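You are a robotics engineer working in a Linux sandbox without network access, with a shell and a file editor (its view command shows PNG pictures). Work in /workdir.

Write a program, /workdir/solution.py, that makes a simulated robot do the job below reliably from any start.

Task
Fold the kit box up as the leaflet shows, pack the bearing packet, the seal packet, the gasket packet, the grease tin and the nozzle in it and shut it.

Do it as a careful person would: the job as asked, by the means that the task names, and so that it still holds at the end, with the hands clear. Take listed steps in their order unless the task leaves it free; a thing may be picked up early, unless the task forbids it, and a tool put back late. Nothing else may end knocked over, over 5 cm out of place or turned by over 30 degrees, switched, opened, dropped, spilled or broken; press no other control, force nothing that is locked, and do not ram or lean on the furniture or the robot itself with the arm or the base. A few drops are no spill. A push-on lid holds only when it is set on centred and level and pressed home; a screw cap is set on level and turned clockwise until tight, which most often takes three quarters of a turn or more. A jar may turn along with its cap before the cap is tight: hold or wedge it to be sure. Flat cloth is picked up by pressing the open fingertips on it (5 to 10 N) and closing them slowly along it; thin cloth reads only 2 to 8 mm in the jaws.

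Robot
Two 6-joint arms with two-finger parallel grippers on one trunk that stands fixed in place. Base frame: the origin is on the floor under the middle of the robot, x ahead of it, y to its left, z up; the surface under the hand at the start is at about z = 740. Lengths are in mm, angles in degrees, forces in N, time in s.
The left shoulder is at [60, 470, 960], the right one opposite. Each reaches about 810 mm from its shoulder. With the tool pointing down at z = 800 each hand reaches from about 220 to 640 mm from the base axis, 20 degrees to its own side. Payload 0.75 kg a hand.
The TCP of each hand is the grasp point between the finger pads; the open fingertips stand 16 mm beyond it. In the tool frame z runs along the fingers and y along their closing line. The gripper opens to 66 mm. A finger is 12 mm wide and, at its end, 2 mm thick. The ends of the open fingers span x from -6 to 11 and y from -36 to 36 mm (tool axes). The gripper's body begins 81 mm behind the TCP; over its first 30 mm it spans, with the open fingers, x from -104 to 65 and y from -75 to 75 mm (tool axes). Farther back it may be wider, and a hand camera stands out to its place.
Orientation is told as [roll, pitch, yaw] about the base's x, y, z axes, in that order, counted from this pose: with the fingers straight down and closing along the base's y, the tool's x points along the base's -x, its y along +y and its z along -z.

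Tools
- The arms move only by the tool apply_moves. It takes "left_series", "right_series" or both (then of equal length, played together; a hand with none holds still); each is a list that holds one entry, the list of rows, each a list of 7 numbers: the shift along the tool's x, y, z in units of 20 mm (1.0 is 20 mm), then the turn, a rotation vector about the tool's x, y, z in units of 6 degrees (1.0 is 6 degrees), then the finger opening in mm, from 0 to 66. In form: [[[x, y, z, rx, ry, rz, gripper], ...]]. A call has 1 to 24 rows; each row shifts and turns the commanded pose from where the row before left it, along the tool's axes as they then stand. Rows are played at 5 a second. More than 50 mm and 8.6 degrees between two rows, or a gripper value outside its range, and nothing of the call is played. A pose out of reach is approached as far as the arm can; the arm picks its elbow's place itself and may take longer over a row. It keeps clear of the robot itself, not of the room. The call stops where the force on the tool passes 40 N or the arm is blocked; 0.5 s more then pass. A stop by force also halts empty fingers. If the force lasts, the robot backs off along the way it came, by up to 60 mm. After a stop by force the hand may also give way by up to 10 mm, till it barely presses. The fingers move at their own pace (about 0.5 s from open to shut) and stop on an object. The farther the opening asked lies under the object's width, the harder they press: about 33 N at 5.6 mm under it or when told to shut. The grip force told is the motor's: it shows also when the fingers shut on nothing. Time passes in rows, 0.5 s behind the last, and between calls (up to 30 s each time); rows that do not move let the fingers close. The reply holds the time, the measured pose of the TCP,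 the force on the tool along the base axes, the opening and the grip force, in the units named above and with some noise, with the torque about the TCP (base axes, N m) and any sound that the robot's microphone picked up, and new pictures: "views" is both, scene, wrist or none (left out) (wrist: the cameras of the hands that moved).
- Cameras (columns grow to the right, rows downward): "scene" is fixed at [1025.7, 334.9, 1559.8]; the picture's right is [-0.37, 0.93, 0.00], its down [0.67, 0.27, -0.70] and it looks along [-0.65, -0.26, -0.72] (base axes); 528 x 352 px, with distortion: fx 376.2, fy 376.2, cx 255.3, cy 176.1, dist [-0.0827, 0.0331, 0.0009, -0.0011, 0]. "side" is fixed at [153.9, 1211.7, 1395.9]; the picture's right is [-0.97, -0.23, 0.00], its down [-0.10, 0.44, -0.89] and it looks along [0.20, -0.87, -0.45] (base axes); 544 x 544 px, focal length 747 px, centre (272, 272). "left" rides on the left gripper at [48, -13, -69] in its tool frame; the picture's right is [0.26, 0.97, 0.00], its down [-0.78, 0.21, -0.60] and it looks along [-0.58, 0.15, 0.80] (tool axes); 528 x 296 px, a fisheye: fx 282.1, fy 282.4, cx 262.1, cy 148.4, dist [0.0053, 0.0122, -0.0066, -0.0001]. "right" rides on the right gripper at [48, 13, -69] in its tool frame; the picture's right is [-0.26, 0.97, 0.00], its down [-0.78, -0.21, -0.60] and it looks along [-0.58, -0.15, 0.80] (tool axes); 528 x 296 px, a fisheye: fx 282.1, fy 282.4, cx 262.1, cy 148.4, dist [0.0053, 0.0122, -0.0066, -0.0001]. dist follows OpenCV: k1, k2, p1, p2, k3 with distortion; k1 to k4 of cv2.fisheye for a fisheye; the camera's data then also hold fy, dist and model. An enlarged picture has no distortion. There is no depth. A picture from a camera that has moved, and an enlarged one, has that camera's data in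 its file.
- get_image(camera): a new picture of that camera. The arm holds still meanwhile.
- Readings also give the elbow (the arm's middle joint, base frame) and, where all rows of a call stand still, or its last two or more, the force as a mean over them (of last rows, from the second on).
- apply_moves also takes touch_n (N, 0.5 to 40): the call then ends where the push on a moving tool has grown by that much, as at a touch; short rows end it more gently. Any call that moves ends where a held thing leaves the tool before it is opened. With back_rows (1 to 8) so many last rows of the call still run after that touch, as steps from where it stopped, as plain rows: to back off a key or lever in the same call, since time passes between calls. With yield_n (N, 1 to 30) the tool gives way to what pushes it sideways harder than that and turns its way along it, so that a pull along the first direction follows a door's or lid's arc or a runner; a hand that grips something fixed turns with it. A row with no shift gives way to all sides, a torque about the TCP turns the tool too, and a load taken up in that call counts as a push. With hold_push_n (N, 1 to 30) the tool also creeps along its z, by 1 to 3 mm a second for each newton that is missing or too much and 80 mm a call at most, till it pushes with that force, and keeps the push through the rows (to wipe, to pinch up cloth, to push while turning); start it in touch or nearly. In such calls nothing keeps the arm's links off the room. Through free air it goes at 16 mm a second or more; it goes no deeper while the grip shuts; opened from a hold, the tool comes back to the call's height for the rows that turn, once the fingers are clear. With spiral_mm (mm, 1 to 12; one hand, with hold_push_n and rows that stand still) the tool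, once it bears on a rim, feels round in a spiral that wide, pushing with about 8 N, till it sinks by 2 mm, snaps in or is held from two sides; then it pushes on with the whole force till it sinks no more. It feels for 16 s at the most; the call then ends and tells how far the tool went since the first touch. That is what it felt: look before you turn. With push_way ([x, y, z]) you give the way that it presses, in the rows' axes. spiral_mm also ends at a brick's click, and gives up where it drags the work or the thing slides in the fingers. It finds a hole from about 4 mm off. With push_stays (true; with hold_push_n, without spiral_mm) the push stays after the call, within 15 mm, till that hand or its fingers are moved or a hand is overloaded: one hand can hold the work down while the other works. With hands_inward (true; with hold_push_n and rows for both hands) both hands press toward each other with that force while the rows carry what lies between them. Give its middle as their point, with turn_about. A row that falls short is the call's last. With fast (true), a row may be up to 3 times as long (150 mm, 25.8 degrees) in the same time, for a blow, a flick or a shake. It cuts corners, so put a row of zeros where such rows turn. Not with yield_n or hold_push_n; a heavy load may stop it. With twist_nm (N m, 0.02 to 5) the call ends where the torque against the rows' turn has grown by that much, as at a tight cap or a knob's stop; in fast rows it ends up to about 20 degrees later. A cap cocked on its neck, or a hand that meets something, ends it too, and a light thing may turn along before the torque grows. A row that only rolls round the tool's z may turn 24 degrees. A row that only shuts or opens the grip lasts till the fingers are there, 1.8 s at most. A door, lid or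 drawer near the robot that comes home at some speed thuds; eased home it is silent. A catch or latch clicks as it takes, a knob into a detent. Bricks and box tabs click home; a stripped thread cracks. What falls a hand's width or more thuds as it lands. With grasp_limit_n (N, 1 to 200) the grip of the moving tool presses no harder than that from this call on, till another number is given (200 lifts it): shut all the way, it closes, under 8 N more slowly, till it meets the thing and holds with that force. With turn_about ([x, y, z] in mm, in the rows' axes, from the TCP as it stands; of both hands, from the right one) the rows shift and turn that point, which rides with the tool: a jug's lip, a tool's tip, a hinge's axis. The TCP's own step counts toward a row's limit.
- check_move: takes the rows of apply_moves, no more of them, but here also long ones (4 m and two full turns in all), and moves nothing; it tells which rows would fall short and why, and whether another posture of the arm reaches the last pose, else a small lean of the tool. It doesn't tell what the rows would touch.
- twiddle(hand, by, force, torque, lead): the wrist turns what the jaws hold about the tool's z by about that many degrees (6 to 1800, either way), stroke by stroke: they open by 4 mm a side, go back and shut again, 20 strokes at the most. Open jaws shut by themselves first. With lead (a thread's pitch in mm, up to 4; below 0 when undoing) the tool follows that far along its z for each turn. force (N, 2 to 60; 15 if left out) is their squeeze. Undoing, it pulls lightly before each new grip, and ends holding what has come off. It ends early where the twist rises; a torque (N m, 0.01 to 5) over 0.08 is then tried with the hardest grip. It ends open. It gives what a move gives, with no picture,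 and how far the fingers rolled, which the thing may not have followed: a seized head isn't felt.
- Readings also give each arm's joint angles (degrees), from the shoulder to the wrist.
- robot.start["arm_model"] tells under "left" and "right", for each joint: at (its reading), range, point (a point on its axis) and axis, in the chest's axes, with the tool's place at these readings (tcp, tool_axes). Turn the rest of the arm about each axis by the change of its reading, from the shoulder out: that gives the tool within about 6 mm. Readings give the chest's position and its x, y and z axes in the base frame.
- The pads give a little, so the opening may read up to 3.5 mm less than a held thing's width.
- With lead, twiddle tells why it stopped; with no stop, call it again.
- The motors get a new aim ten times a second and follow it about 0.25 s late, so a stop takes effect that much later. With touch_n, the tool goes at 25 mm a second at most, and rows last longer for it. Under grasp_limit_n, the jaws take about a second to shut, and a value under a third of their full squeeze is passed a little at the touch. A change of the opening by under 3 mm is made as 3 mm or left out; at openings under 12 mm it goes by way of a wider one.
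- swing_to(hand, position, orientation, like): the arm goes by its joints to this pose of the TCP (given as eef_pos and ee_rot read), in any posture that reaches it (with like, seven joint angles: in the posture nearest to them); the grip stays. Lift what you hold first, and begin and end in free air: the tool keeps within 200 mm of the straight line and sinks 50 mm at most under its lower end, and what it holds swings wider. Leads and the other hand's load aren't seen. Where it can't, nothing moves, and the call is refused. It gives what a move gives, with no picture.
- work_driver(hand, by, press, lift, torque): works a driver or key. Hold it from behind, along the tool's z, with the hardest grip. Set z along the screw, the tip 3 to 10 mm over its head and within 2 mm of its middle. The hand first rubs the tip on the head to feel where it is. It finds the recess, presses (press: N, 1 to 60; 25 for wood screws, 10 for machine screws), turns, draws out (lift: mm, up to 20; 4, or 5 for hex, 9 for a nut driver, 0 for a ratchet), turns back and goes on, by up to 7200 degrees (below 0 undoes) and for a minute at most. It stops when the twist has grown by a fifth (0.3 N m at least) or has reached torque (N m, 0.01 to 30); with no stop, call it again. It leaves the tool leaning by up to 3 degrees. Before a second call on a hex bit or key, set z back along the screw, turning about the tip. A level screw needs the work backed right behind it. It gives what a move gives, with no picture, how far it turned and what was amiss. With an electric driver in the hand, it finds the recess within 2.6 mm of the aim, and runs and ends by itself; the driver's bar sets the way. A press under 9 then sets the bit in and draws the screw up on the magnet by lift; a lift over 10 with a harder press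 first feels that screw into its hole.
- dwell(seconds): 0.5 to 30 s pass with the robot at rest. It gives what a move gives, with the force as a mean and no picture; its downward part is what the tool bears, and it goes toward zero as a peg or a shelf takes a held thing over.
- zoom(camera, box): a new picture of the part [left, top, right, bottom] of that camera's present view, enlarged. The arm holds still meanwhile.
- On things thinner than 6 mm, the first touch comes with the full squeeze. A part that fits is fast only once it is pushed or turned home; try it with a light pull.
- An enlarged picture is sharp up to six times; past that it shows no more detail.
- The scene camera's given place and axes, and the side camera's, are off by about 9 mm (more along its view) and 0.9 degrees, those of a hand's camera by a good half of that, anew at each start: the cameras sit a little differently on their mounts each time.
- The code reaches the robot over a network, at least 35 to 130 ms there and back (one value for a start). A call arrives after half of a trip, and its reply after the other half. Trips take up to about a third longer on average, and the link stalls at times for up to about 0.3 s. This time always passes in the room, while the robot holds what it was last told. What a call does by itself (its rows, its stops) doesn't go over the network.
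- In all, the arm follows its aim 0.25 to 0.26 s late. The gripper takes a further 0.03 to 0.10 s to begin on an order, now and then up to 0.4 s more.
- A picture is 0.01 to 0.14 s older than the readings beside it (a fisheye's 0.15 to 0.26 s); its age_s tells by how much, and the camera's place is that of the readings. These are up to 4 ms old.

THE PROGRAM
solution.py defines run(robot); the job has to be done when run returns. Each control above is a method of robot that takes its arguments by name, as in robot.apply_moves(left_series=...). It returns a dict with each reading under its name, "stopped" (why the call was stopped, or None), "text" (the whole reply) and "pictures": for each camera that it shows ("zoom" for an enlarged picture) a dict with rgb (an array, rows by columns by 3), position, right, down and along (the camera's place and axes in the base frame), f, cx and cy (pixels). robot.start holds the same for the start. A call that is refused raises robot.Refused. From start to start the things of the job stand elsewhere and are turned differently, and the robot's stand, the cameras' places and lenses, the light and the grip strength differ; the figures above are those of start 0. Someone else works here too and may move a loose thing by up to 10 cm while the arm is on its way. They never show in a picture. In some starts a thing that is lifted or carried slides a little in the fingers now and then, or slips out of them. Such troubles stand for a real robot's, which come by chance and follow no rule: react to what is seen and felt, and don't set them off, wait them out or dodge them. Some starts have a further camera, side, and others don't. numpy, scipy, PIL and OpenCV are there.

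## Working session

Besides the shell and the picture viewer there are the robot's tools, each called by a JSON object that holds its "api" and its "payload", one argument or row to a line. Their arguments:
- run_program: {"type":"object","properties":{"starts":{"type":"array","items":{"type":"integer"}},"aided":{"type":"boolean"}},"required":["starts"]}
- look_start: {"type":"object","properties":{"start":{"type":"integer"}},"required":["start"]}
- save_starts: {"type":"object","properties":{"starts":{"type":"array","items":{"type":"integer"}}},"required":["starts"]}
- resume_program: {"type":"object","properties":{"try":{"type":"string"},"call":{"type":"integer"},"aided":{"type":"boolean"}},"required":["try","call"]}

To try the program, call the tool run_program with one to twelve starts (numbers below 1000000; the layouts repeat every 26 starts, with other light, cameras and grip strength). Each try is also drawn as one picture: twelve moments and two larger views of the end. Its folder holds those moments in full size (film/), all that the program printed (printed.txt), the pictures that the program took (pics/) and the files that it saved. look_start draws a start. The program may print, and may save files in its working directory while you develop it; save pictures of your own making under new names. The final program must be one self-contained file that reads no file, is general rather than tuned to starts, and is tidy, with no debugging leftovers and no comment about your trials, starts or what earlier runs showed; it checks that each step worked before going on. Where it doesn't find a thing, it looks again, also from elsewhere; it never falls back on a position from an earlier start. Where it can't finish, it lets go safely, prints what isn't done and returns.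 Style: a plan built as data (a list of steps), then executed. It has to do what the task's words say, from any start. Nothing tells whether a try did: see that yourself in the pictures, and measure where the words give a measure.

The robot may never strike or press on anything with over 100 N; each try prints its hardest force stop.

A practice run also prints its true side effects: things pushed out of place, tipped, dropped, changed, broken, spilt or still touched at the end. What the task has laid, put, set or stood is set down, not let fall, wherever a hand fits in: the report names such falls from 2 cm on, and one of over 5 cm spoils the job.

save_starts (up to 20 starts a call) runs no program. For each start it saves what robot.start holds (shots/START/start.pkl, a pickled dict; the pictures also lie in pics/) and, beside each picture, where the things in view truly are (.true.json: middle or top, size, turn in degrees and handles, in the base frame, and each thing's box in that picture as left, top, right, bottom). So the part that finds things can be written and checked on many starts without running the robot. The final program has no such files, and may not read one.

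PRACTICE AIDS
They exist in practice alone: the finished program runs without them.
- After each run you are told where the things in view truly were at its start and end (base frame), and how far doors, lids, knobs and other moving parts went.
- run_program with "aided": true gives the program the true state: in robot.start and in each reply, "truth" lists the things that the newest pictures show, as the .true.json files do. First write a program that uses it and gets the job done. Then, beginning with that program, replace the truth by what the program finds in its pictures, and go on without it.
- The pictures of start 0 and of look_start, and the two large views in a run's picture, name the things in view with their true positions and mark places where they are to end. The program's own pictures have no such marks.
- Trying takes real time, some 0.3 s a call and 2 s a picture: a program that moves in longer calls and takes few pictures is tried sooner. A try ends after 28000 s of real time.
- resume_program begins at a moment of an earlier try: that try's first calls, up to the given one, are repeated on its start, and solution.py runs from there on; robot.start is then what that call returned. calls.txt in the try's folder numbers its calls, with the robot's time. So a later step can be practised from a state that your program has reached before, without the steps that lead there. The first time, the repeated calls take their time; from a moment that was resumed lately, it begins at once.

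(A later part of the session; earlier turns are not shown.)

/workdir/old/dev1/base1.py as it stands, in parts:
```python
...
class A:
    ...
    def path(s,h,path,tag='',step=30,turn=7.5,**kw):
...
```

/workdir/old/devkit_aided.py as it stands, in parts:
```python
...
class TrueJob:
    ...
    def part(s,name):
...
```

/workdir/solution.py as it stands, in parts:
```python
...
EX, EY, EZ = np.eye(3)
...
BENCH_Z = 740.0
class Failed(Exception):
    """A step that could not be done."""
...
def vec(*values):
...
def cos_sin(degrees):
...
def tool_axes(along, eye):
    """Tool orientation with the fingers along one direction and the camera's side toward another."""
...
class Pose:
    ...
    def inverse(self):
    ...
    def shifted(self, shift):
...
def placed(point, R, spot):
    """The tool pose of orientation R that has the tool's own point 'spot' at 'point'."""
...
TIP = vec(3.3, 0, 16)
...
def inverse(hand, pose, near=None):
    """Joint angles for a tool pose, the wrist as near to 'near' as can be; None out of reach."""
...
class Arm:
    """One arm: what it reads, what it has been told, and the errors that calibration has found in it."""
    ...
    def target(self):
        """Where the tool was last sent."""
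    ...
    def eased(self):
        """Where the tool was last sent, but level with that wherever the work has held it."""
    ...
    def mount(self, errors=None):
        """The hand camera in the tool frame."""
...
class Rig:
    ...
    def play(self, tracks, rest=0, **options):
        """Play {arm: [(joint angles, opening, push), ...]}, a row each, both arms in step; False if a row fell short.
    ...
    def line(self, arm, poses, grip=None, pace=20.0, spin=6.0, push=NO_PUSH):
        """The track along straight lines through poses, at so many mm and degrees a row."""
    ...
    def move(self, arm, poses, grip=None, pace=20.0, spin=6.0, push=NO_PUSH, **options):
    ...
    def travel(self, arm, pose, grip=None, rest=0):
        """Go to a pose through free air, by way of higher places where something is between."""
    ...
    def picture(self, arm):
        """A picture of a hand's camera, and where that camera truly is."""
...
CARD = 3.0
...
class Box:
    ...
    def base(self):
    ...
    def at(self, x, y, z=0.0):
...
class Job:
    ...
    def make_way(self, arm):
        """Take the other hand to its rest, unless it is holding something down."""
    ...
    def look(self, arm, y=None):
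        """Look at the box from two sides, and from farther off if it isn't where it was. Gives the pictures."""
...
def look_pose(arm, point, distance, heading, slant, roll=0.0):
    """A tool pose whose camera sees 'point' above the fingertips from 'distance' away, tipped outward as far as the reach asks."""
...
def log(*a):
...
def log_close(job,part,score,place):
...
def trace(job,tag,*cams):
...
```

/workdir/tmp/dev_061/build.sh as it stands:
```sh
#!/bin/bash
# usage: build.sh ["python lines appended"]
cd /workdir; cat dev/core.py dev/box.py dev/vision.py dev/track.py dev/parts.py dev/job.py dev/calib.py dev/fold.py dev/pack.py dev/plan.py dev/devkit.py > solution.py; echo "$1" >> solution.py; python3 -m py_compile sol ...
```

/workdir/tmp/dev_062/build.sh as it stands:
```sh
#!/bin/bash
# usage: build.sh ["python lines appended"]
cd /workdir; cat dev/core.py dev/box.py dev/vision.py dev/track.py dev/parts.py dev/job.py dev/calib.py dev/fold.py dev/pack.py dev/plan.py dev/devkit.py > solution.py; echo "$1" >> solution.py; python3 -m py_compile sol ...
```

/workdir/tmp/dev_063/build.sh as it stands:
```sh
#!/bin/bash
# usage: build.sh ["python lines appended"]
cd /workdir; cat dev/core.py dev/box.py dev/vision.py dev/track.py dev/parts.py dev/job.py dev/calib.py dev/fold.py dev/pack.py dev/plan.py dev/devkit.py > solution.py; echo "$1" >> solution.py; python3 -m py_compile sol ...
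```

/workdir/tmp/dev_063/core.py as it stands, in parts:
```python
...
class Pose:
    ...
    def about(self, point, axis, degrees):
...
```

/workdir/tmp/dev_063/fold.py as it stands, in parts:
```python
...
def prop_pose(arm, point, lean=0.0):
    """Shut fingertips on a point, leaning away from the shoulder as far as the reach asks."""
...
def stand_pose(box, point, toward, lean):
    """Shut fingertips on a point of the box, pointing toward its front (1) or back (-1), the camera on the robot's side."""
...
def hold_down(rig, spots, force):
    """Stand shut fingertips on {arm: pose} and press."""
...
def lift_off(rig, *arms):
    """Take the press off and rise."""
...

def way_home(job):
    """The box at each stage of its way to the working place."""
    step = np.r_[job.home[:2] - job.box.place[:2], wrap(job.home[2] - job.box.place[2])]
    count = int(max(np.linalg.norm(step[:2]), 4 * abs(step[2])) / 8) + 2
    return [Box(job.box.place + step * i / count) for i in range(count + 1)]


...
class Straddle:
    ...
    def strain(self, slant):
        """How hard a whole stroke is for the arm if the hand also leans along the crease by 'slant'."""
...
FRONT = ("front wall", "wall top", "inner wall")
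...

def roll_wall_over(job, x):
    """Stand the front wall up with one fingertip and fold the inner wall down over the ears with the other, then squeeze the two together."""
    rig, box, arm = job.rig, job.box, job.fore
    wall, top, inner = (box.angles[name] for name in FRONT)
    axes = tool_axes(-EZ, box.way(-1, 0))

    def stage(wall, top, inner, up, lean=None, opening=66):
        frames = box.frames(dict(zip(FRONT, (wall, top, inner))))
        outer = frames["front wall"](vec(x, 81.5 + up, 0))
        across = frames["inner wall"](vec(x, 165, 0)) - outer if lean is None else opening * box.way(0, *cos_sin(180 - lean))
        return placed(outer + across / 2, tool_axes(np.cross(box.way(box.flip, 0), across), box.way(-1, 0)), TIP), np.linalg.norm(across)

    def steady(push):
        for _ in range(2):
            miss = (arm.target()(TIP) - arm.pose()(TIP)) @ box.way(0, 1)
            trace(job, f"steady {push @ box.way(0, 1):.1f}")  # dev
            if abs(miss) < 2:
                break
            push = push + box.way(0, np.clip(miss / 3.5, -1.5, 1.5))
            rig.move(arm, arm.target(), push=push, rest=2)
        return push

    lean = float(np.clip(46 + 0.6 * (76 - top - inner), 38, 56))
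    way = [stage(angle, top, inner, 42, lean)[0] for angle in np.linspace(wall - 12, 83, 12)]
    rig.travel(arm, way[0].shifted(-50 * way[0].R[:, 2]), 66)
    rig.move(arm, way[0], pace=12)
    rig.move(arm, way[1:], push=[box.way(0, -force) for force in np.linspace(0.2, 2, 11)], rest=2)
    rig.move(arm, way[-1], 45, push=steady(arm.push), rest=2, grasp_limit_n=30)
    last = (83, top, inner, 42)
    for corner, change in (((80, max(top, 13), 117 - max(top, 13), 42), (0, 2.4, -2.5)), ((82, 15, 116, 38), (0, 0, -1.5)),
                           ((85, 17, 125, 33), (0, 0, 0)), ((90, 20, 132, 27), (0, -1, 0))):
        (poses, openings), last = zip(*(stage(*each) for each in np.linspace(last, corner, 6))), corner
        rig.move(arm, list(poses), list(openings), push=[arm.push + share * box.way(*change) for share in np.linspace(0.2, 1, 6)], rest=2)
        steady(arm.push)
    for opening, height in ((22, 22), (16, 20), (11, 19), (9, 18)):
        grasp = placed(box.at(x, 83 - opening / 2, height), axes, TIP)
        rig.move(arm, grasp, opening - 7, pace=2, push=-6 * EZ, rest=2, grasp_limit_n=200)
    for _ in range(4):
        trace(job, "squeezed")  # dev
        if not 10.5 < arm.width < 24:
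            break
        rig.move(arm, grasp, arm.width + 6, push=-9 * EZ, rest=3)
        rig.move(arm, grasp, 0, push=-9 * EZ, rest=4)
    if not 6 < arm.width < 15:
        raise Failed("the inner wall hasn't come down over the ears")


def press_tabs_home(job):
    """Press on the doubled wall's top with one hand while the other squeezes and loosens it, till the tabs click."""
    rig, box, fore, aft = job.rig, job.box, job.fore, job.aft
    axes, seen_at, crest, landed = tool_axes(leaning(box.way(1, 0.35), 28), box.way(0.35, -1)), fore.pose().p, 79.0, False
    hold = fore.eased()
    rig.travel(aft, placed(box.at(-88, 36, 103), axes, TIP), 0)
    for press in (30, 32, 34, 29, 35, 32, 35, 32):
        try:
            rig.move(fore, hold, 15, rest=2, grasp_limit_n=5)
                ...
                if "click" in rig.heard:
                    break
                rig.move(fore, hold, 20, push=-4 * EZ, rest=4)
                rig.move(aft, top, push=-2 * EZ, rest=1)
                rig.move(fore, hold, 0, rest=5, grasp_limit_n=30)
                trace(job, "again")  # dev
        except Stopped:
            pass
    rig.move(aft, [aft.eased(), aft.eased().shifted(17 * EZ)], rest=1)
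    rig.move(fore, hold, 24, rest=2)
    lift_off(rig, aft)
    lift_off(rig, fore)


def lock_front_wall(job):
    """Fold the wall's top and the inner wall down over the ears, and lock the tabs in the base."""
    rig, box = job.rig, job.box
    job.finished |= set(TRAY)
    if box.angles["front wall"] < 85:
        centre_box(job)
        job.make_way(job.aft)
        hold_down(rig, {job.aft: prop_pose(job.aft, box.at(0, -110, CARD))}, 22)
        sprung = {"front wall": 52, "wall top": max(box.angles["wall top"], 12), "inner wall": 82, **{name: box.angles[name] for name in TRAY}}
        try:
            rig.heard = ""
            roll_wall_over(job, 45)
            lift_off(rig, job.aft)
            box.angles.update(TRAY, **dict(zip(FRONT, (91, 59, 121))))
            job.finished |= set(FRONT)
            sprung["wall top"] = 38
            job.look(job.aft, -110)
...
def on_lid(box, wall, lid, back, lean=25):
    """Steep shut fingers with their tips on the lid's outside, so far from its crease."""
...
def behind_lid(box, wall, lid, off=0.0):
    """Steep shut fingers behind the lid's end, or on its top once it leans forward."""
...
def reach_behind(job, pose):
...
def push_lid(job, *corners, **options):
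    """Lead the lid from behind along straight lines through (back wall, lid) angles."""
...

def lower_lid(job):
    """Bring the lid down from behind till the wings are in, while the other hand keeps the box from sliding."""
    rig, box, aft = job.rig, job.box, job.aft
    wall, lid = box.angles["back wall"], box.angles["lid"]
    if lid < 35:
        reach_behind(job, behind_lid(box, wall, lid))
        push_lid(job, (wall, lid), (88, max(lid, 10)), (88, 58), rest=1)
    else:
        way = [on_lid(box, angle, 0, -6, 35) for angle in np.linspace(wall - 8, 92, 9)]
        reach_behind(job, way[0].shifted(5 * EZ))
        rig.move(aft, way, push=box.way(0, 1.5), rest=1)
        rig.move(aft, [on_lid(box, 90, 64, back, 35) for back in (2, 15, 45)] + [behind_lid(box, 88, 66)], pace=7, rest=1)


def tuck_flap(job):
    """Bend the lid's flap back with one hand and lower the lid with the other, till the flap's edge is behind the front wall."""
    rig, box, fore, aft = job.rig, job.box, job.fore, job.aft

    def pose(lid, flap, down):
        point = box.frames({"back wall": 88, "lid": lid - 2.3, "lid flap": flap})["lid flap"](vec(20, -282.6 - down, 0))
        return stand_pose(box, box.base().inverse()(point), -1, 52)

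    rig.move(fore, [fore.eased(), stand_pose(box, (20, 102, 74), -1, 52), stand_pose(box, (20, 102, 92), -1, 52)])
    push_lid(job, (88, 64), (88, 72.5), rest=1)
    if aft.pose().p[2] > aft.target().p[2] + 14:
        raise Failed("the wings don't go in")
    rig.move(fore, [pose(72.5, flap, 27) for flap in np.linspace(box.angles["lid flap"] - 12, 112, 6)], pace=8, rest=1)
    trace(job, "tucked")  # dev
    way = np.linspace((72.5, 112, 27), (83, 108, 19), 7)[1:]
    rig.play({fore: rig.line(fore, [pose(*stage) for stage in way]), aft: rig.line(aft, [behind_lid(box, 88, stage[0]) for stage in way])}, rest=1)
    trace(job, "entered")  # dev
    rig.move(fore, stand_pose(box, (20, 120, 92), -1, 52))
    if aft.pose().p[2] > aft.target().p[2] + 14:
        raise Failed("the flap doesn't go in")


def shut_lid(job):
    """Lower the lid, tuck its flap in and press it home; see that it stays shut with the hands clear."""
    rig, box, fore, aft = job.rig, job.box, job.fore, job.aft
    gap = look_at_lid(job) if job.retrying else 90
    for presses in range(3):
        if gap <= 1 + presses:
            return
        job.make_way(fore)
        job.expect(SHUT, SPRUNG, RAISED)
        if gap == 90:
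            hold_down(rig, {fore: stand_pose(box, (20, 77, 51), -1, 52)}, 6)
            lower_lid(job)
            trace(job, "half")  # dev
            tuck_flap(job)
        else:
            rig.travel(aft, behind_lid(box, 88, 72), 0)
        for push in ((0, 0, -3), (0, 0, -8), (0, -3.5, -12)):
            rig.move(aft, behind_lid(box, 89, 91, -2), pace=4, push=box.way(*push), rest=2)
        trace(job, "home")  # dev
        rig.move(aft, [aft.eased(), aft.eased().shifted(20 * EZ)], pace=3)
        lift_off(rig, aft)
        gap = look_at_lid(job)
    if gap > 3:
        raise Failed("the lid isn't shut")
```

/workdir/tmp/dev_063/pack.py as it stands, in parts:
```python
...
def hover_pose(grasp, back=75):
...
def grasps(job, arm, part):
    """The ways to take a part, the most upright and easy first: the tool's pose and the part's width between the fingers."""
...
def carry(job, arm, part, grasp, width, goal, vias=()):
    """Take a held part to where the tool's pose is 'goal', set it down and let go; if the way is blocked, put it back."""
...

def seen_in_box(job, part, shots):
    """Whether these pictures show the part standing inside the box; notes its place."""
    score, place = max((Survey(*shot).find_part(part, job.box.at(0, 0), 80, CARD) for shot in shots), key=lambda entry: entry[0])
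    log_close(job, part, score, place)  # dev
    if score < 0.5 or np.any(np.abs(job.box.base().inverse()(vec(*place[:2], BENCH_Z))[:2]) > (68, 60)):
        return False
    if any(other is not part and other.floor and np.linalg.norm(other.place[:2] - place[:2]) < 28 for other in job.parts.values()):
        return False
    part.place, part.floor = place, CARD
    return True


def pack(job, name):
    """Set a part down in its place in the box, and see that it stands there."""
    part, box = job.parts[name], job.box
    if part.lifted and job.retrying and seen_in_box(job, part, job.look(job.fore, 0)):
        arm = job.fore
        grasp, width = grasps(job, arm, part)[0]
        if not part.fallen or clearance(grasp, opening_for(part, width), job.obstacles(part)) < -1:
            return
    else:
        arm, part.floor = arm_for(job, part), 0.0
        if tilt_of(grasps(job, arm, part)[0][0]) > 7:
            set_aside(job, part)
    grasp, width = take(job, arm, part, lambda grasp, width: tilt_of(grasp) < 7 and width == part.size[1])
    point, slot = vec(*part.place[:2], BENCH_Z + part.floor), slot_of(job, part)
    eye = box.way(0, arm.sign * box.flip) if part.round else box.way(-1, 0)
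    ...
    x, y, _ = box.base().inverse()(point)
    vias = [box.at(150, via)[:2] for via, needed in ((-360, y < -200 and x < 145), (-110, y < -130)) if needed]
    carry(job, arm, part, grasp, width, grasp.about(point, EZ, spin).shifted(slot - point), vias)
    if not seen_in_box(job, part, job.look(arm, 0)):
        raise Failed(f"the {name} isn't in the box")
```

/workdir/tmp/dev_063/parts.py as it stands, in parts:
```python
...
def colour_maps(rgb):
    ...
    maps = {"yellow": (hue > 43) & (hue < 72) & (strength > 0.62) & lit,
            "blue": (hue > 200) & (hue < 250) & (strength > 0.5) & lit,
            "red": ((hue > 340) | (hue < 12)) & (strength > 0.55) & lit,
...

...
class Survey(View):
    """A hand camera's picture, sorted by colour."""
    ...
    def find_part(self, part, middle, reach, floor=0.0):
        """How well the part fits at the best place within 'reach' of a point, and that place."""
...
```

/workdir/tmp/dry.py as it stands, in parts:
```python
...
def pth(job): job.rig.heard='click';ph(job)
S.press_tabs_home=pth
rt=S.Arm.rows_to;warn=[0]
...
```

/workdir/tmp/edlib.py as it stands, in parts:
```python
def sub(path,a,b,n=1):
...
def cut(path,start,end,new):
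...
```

View /workdir/tmp/o.png

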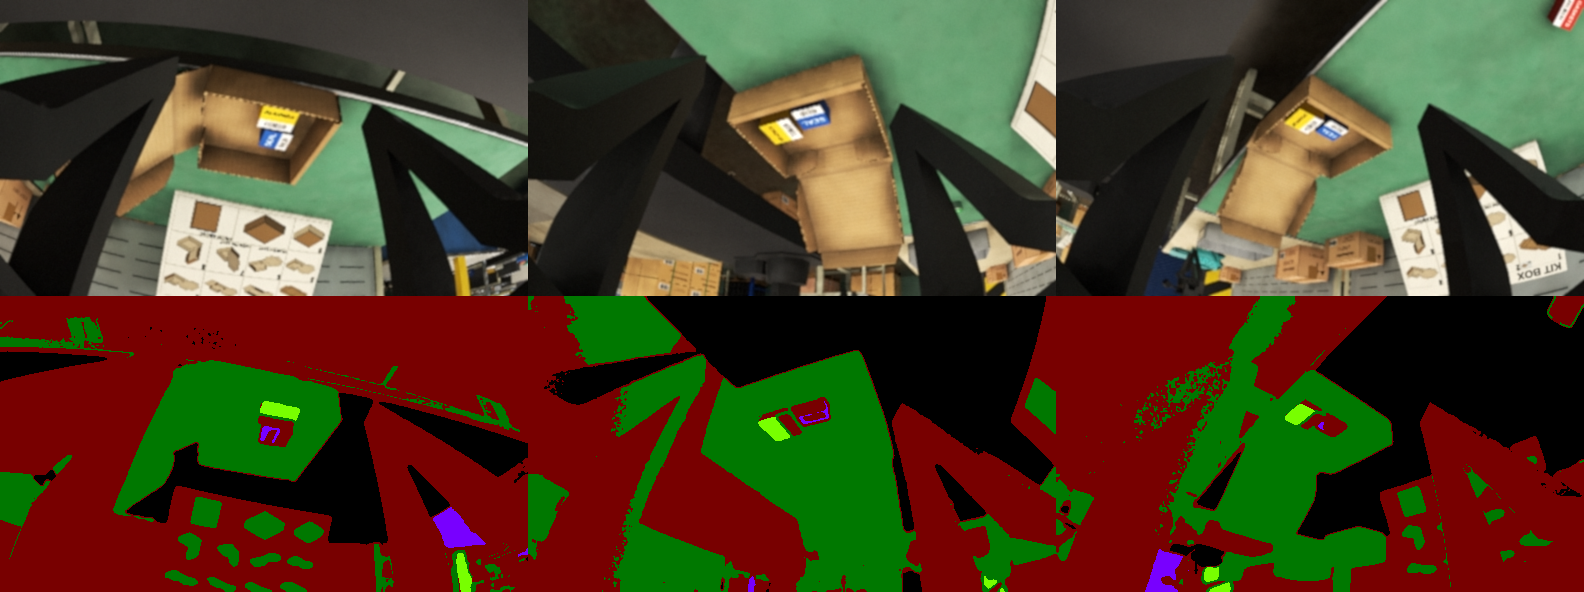

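```bash
cd /workdir; cat > tmp/ed6.py <<'E'
import sys;sys.path.insert(0,'tmp')
from edlib import *
# generic feedback
sub('fold.py','def way_home(job):','''def steady(rig, arm, way, within=2.0):
    """Push harder or less along a level direction, till the fingertips have got to where they were sent."""
    for _ in range(2):
        miss = (arm.target()(TIP) - arm.pose()(TIP)) @ way
        if abs(miss) > within:
            rig.move(arm, arm.target(), push=arm.push + way * np.clip(miss / 3.5, -1.5, 1.5), rest=2)


def held_up(arm):
    """How far the fingertips stay above where they were sent."""
    return arm.pose()(TIP)[2] - arm.target()(TIP)[2]


def way_home(job):''')
cut('fold.py','def roll_wall_over(','def press_tabs_home(','''def roll_wall_over(job, x):
    """Stand the front wall up with one fingertip and fold the inner wall down over the ears with the other, then squeeze the two together.

    The ears stick up until the inner wall has pressed them down, and for that the front wall has to lean back a little."""
    rig, box, arm = job.rig, job.box, job.fore
    wall, top, inner = (box.angles[name] for name in FRONT)

    def stage(wall, top, inner, up, lean=None, opening=66):
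        frames = box.frames(dict(zip(FRONT, (wall, top, inner))))
        outer = frames["front wall"](vec(x, 81.5 + up, 0))
        across = frames["inner wall"](vec(x, 165, 0)) - outer if lean is None else opening * box.way(0, *cos_sin(180 - lean))
        return placed(outer + across / 2, tool_axes(np.cross(box.way(box.flip, 0), across), box.way(-1, 0)), TIP), np.linalg.norm(across)

    def fold(start, end, push):
        poses, openings = zip(*(stage(*each) for each in np.linspace(start, end, 6)))
        rig.move(arm, list(poses), list(openings), push=list(np.linspace(arm.push, push, 7)[1:]), rest=2, grasp_limit_n=30)
        trace(job, f"fold {end[0]} {arm.push @ box.way(0, 1):.1f}")  # dev
        return end

    def squeeze():
        for opening, height in ((22, 22), (16, 20), (11, 19), (9, 18)):
            grasp = placed(box.at(x, 83 - opening / 2, height), tool_axes(-EZ, box.way(-1, 0)), TIP)
            rig.move(arm, grasp, opening - 7, pace=2, push=-6 * EZ, rest=2, grasp_limit_n=200)
        for _ in range(4):
            trace(job, "squeezed")  # dev
            if not 10.5 < arm.width < 24 or held_up(arm) > 27:
                break
            rig.move(arm, grasp, arm.width + 6, push=-9 * EZ, rest=3)
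            rig.move(arm, grasp, 0, push=-9 * EZ, rest=4)
        return 6 < arm.width < 15 and held_up(arm) < 18

    lean = float(np.clip(46 + 0.6 * (76 - top - inner), 38, 56))
    way = [stage(angle, top, inner, 42, lean)[0] for angle in np.linspace(wall - 12, 92, 14)]
    rig.travel(arm, way[0].shifted(-50 * way[0].R[:, 2]), 66)
    rig.move(arm, way[0], pace=12)
    rig.move(arm, way[1:], push=[box.way(0, -force) for force in np.linspace(0.2, 3, 13)], rest=2)
    steady(rig, arm, box.way(0, 1), 3)
    trace(job, f"stood {arm.push @ box.way(0, 1):.1f}")  # dev
    rig.move(arm, way[-1], 45, push=arm.push, rest=2, grasp_limit_n=30)
    top = max(top, 13)
    last = fold((91, top, min(inner, 106 - top), 42), (91, top, 110 - top, 42), box.way(0, -2, -1.5))
    for back in (78, 75, 80):
        last = fold(last, (back, top, 203 - back - top, 41), box.way(0, 0.8, -3.5))
        for end, sideways in (((82, 15, 116, 38), 0), ((85, 17, 125, 33), 0), ((90, 20, 132, 27), -1)):
            steady(rig, arm, box.way(0, 1))
            last = fold(last, end, arm.push * (1, 1, 0) + box.way(0, sideways, -4.5))
        if held_up(arm) < 19 and squeeze():
            return
    raise Failed("the inner wall hasn't come down over the ears")


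''')
sub('fold.py','''        hold_down(rig, {job.aft: prop_pose(job.aft, box.at(0, -110, CARD))}, 22)
        sprung''','''        hold_down(rig, {job.aft: stand_pose(box, (-4, -48, CARD), 1, 30)}, 22)
        sprung''')
sub('fold.py','''    rig.move(aft, [aft.eased(), aft.eased().shifted(17 * EZ)], rest=1)
    rig.move(fore, hold, 24, rest=2)
    lift_off(rig, aft)
    lift_off(rig, fore)
''','''    if "click" in rig.heard and landed:
        try:
            rig.move(fore, hold, 18, rest=3)
            rig.move(aft, top, push=-27 * EZ, rest=4)
            trace(job, "seated")  # dev
        except Stopped:
            pass
    clear = aft.eased().shifted(14 * EZ)
    rig.move(aft, [aft.eased(), clear, clear.shifted(box.way(-30, -35, 35))])
    rig.move(fore, hold, 24, rest=2)
    job.make_way(fore)
    lift_off(rig, fore)
''')
cut('fold.py','def lower_lid(job):','def shut_lid(job):','''def lower_lid(job):
    """Bring the lid down from behind till the wings are in, while the other hand keeps the box from sliding."""
    rig, box, fore, aft = job.rig, job.box, job.fore, job.aft
    wall, lid = box.angles["back wall"], box.angles["lid"]
    hold_down(rig, {fore: stand_pose(box, (20, 77, 51), -1, 52)}, 12)
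    if lid < 35:
        reach_behind(job, behind_lid(box, wall, lid))
        push_lid(job, (wall, lid), (88, max(lid, 10)), (88, 58), rest=1)
    else:
        way = [on_lid(box, *angles, 30, 42) for angles in np.linspace((wall - 8, lid), (89, lid + 11), 9)]
        reach_behind(job, way[0])
        rig.move(aft, way, push=box.way(0, 1.2), rest=1)
        trace(job, "wall up")  # dev
        rig.move(aft, [on_lid(box, 89, lid + 11, 55, 36), on_lid(box, 89, 61, 90, 30), behind_lid(box, 88, 64)], pace=7, rest=1)
    trace(job, "half")  # dev
    if np.linalg.norm(fore.pose().p - fore.target().p) > 14:
        raise Failed("the box has slid")


def tuck_flap(job):
    """Bend the lid's flap back with one hand and lower the lid with the other, till the flap's edge is behind the front wall."""
    rig, box, fore, aft = job.rig, job.box, job.fore, job.aft

    def pose(lid, flap, down):
        point = box.frames({"back wall": 88, "lid": lid - 2.3, "lid flap": flap})["lid flap"](vec(20, -282.6 - down, 0))
        return stand_pose(box, box.base().inverse()(point), -1, 52)

    clear = stand_pose(box, (20, 110, 92), -1, 52)
    rig.move(fore, [fore.eased(), stand_pose(box, (20, 104, 72), -1, 52), clear])
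    for bend in (114, 120, 126):
        push_lid(job, (88, 64), (88, 70), rest=1)
        if held_up(aft) > 14:
            raise Failed("the wings don't go in")
        way = [pose(70, flap, 27) for flap in np.linspace(box.angles["lid flap"] - 12, bend, 7)]
        rig.move(fore, way, pace=8, push=[box.way(0, -force) for force in np.linspace(0, 1.2, 7)], rest=1)
        steady(rig, fore, box.way(0, 1), 3)
        trace(job, "tucked")  # dev
        way = np.linspace((70, bend, 27), (85, bend - 4, 18), 8)[1:]
        rig.play({fore: rig.line(fore, [pose(*stage) for stage in way], push=fore.push),
                  aft: rig.line(aft, [behind_lid(box, 88, stage[0]) for stage in way])}, rest=1)
        trace(job, "entered")  # dev
        entered = held_up(aft) < 10
        rig.move(fore, clear)
        if entered:
            return
    raise Failed("the flap doesn't go in")


''')
sub('fold.py','''            hold_down(rig, {fore: stand_pose(box, (20, 77, 51), -1, 52)}, 6)
            lower_lid(job)
            trace(job, "half")  # dev
''','''            lower_lid(job)
''')
# pack
sub('parts.py','(hue > 200) & (hue < 250) & (strength > 0.5)','(hue > 200) & (hue < 250) & (strength > 0.38)')
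cut('pack.py','def seen_in_box(','def pack(job','''def seen_in_box(job, arm, part):
    """Look from close above where the part was last, and at the whole box: whether the part stands inside. Notes its place."""
    box, shots = job.box, []
    if np.all(np.abs(box.base().inverse()(vec(*part.place[:2], BENCH_Z))[:2]) < 80):
        job.make_way(arm)
        job.rig.travel(arm, look_pose(arm, vec(*part.place[:2], BENCH_Z + 20), 215, -70, -25), 66, rest=1)
        shots.append((*job.rig.picture(arm), arm.fingers))
    shots += job.look(arm, 0)
    found = [Survey(*shot).find_part(part, box.at(0, 0), 80, CARD) for shot in shots]
    log("   scores", *[round(float(score), 2) for score, _ in found])  # dev
    for score, place in sorted(found, key=lambda entry: -entry[0]):
        if score > 0.3 and score + 0.2 * (not part.fallen and np.linalg.norm(place[:2] - part.place[:2]) < 20) > 0.5:
            others = [np.linalg.norm(other.place[:2] - place[:2]) for other in job.parts.values() if other is not part and other.floor]
            if min(others, default=99) > 28 and np.all(np.abs(box.base().inverse()(vec(*place[:2], BENCH_Z))[:2]) < (68, 60)):
                log_close(job, part, score, place)  # dev
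                part.place, part.floor = place, CARD
                return True
    return False


''')
sub('pack.py','seen_in_box(job, part, job.look(job.fore, 0))','seen_in_box(job, job.fore, part)')
sub('pack.py','seen_in_box(job, part, job.look(arm, 0))','seen_in_box(job, arm, part)')
E
python3 tmp/ed6.py; dev/build.sh; python3 tmp/dry.py 0 15 8
python3 - <<'E'
import os;os.chdir('/tmp/dry')
import importlib.util,numpy as np
sp=importlib.util.spec_from_file_location('S','/workdir/solution.py');S=importlib.util.module_from_spec(sp);sp.loader.exec_module(S)
for n in('left','right'):
  a=S.Arm(n);a.goal=np.zeros(6)
  for pt in ((347,19),(401,22),(449,16),(362,-37),(423,-38)):
    for h,s in((-70,-25),(0,-25),(0,-32),(-30,-30)):
      p=S.look_pose(a,S.vec(*pt,760),215,h,s);c=p*a.mount()
      print(n,pt,h,s,'tip',p(S.TIP).round(),'cam',c.p.round(),round(a.strain([p]),2))
E
```

```text
0 END @869 7s cpu 8 rows 6946 tops ['38/0', '59/0', '59/0', '59/0', '88/0', '93/0'] 
   24:TROUBLE 863 shut the lid - the box has slid []
15 END @999 16s cpu 17 rows 8056 tops ['38/0', '38/0', '38/0', '38/0', '38/0', '100/0', '68/0', '88/0', '59/0', '59/0'] 
   21:tight travel left 5 [445.6  31.4 821. ] [392.9 122.1 839.7] 
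   24:TROUBLE 993 shut the lid - the box has slid []
8 END @950 25s cpu 25 rows 7721 tops ['38/0', '38/0', '59/0', '59/0', '59/8', '88/0', '93/0'] 
   24:TROUBLE 944 shut the lid - the box has slid []
left (347, 19) -70 -25 tip [299. 106. 824.] cam [261. 174. 882.] 0.5
left (347, 19) 0 -25 tip [249.   4. 824.] cam [172.  -9. 882.] 0.0
left (347, 19) 0 -32 tip [242.   4. 811.] cam [159.  -9. 860.] 0.0
left (347, 19) -30 -30 tip [250.  57. 815.] cam [173.  87. 866.] 0.11
left (401, 22) -70 -25 tip [353. 109. 824.] cam [315. 177. 882.] 0.27
left (401, 22) 0 -25 tip [303.   7. 824.] cam [226.  -6. 882.] 0.0
left (401, 22) 0 -32 tip [296.   7. 811.] cam [213.  -6. 860.] 0.0
left (401, 22) -30 -30 tip [304.  60. 815.] cam [227.  90. 866.] 0.24
left (449, 16) -70 -25 tip [401. 103. 824.] cam [363. 171. 882.] 0.02
left (449, 16) 0 -25 tip [351.   1. 824.] cam [274. -12. 882.] 0.0
left (449, 16) 0 -32 tip [344.   1. 811.] cam [261. -12. 860.] 0.0
left (449, 16) -30 -30 tip [352.  54. 815.] cam [275.  84. 866.] 0.26
left (362, -37) -70 -25 tip [314.  50. 824.] cam [276. 118. 882.] 0.27
left (362, -37) 0 -25 tip [264. -52. 824.] cam [187. -65. 882.] 0.0
left (362, -37) 0 -32 tip [257. -52. 811.] cam [174. -65. 860.] 0.0
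left (362, -37) -30 -30 tip [265.   1. 815.] cam [188.  31. 866.] 0.0
left (423, -38) -70 -25 tip [375.  49. 824.] cam [337. 117. 882.] 0.0
left (423, -38) 0 -25 tip [325. -53. 824.] cam [248. -66. 882.] 0.0
left (423, -38) 0 -32 tip [318. -53. 811.] cam [235. -66. 860.] 0.0
left (423, -38) -30 -30 tip [326.   0. 815.] cam [249.  30. 866.] 0.0
right (347, 19) -70 -25 tip [299. -68. 824.] cam [ 261. -136.  882.] 0.39
right (347, 19) 0 -25 tip [249.  34. 824.] cam [172.  47. 882.] 0.0
right (347, 19) 0 -32 tip [242.  34. 811.] cam [159.  47. 860.] 0.0
right (347, 19) -30 -30 tip [250. -19. 815.] cam [173. -49. 866.] 0.0
right (401, 22) -70 -25 tip [353. -65. 824.] cam [ 315. -133.  882.] 0.15
right (401, 22) 0 -25 tip [303.  37. 824.] cam [226.  50. 882.] 0.0
right (401, 22) 0 -32 tip [296.  37. 811.] cam [213.  50. 860.] 0.0
right (401, 22) -30 -30 tip [304. -16. 815.] cam [227. -46. 866.] 0.01
right (449, 16) -70 -25 tip [401. -71. 824.] cam [ 363. -139.  882.] 0.0
right (449, 16) 0 -25 tip [351.  31. 824.] cam [274.  44. 882.] 0.0
right (449, 16) 0 -32 tip [344.  31. 811.] cam [261.  44. 860.] 0.0
right (449, 16) -30 -30 tip [352. -22. 815.] cam [275. -52. 866.] 0.07
right (362, -37) -70 -25 tip [ 314. -124.  824.] cam [ 276. -192.  882.] 0.47
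right (362, -37) 0 -25 tip [264. -22. 824.] cam [187.  -9. 882.] 0.0
right (362, -37) 0 -32 tip [257. -22. 811.] cam [174.  -9. 860.] 0.0
right (362, -37) -30 -30 tip [265. -75. 815.] cam [ 188. -105.  866.] 0.23
right (423, -38) -70 -25 tip [ 375. -125.  824.] cam [ 337. -193.  882.] 0.19
right (423, -38) 0 -25 tip [325. -23. 824.] cam [248. -10. 882.] 0.0
right (423, -38) 0 -32 tip [318. -23. 811.] cam [235. -10. 860.] 0.0
right (423, -38) -30 -30 tip [326. -76. 815.] cam [ 249. -106.  866.] 0.36
```

```bash
cd /workdir; cat > tmp/ed7.py <<'E'
import sys;sys.path.insert(0,'tmp')
from edlib import *
cut('pack.py','def seen_in_box(','    shots += job.look(arm, 0)','''def seen_in_box(job, arm, part, grasp=None):
    """Look from close above where the part was last, and at the whole box: whether the part stands inside. Notes its place."""
    box, shots = job.box, []
    if np.all(np.abs(box.base().inverse()(vec(*part.place[:2], BENCH_Z))[:2]) < 80):
        job.make_way(arm)
        job.rig.travel(arm, hover_pose(grasp or grasps(job, arm, part)[0][0]), 66, rest=1)
        shots.append((*job.rig.picture(arm), arm.fingers))
''')
sub('pack.py','''    carry(job, arm, part, grasp, width, grasp.about(point, EZ, spin).shifted(slot - point), vias)
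    if not seen_in_box(job, arm, part):''','''    goal = grasp.about(point, EZ, spin).shifted(slot - point)
    carry(job, arm, part, grasp, width, goal, vias)
    if not seen_in_box(job, arm, part, goal):''')
sub('/workdir/tmp/dry.py','S.press_tabs_home=pth','''S.press_tabs_home=pth;ll=S.lower_lid
def ll2(job):
    try: ll(job)
    except S.Failed as e:
        if 'slid' not in str(e): raise
S.lower_lid=ll2''')
E
python3 tmp/ed7.py; dev/build.sh; python3 tmp/dry.py 0 15 8; grep -n "fold 7\|fold 9\|TROUBLE\|tight" /tmp/dry/log0.txt | head; grep -n "^== 14\|^== 24" runs/063_start{8,3,4,12,13,6,11}/log.txt
```

```text
0 END @883 8s cpu 8 rows 6974 tops ['38/0', '59/0', '59/0', '59/0', '88/0', '93/0']
15 END @1012 16s cpu 17 rows 8057 tops ['38/0', '38/0', '38/0', '38/0', '38/0', '100/0', '68/0', '88/0', '59/0', '59/0']
8 END @892 23s cpu 24 rows 7160 tops ['38/0', '38/0', '59/0', '59/0', '59/8'] 
   21:TROUBLE 888 pack the gasket packet - the left hand can't reach [446.   3. 838.] ['seen_in_box:2091']
runs/063_start8/log.txt:95:== 14 @629 1749s fold the wall top and the inner wall down till the tabs click
runs/063_start3/log.txt:94:== 14 @587 1713s fold the wall top and the inner wall down till the tabs click
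runs/063_start3/log.txt:221:== 24 @1141 3031s shut the lid
runs/063_start4/log.txt:96:== 14 @632 1765s fold the wall top and the inner wall down till the tabs click
runs/063_start4/log.txt:227:== 24 @1235 3277s shut the lid
runs/063_start12/log.txt:123:== 14 @795 2129s fold the wall top and the inner wall down till the tabs click
runs/063_start12/log.txt:228:== 24 @1259 3127s shut the lid
runs/063_start13/log.txt:86:== 14 @548 1584s fold the wall top and the inner wall down till the tabs click
runs/063_start13/log.txt:185:== 24 @975 2577s shut the lid
runs/063_start6/log.txt:96:== 14 @621 1722s fold the wall top and the inner wall down till the tabs click
runs/063_start6/log.txt:231:== 24 @1107 2809s shut the lid
runs/063_start11/log.txt:94:== 14 @584 1588s fold the wall top and the inner wall down till the tabs click
runs/063_start11/log.txt:190:== 24 @999 2577s shut the lid
```

```bash
cd /workdir; cat > tmp/ed8.py <<'E'
import sys;sys.path.insert(0,'tmp')
from edlib import *
sub('pack.py','def seen_in_box(job, arm, part, grasp=None):','def seen_in_box(job, arm, part, over=None):')
sub('pack.py','hover_pose(grasp or grasps(job, arm, part)[0][0]), 66, rest=1)','over or hover_pose(grasps(job, arm, part)[0][0]), 66, rest=2)')
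sub('pack.py','''    goal = grasp.about(point, EZ, spin).shifted(slot - point)
    carry(job, arm, part, grasp, width, goal, vias)
    if not seen_in_box(job, arm, part, goal):''','''    carry(job, arm, part, grasp, width, grasp.about(point, EZ, spin).shifted(slot - point), vias)
    if not seen_in_box(job, arm, part, arm.target()):''')
E
python3 tmp/ed8.py; dev/build.sh; python3 tmp/dry.py 0 15 8
```

```text
0 END @883 7s cpu 8 rows 6978 tops ['38/0', '59/0', '59/0', '59/0', '88/0', '93/0']
15 END @1012 16s cpu 16 rows 8059 tops ['38/0', '38/0', '38/0', '38/0', '38/0', '100/0', '68/0', '88/0', '59/0', '59/0']
8 END @964 24s cpu 24 rows 7746 tops ['38/0', '38/0', '59/0', '59/0', '59/8', '88/0', '93/0']
```

```bash
cd /workdir; cp -r dev tmp/dev_064
```

```text
(no output)
```

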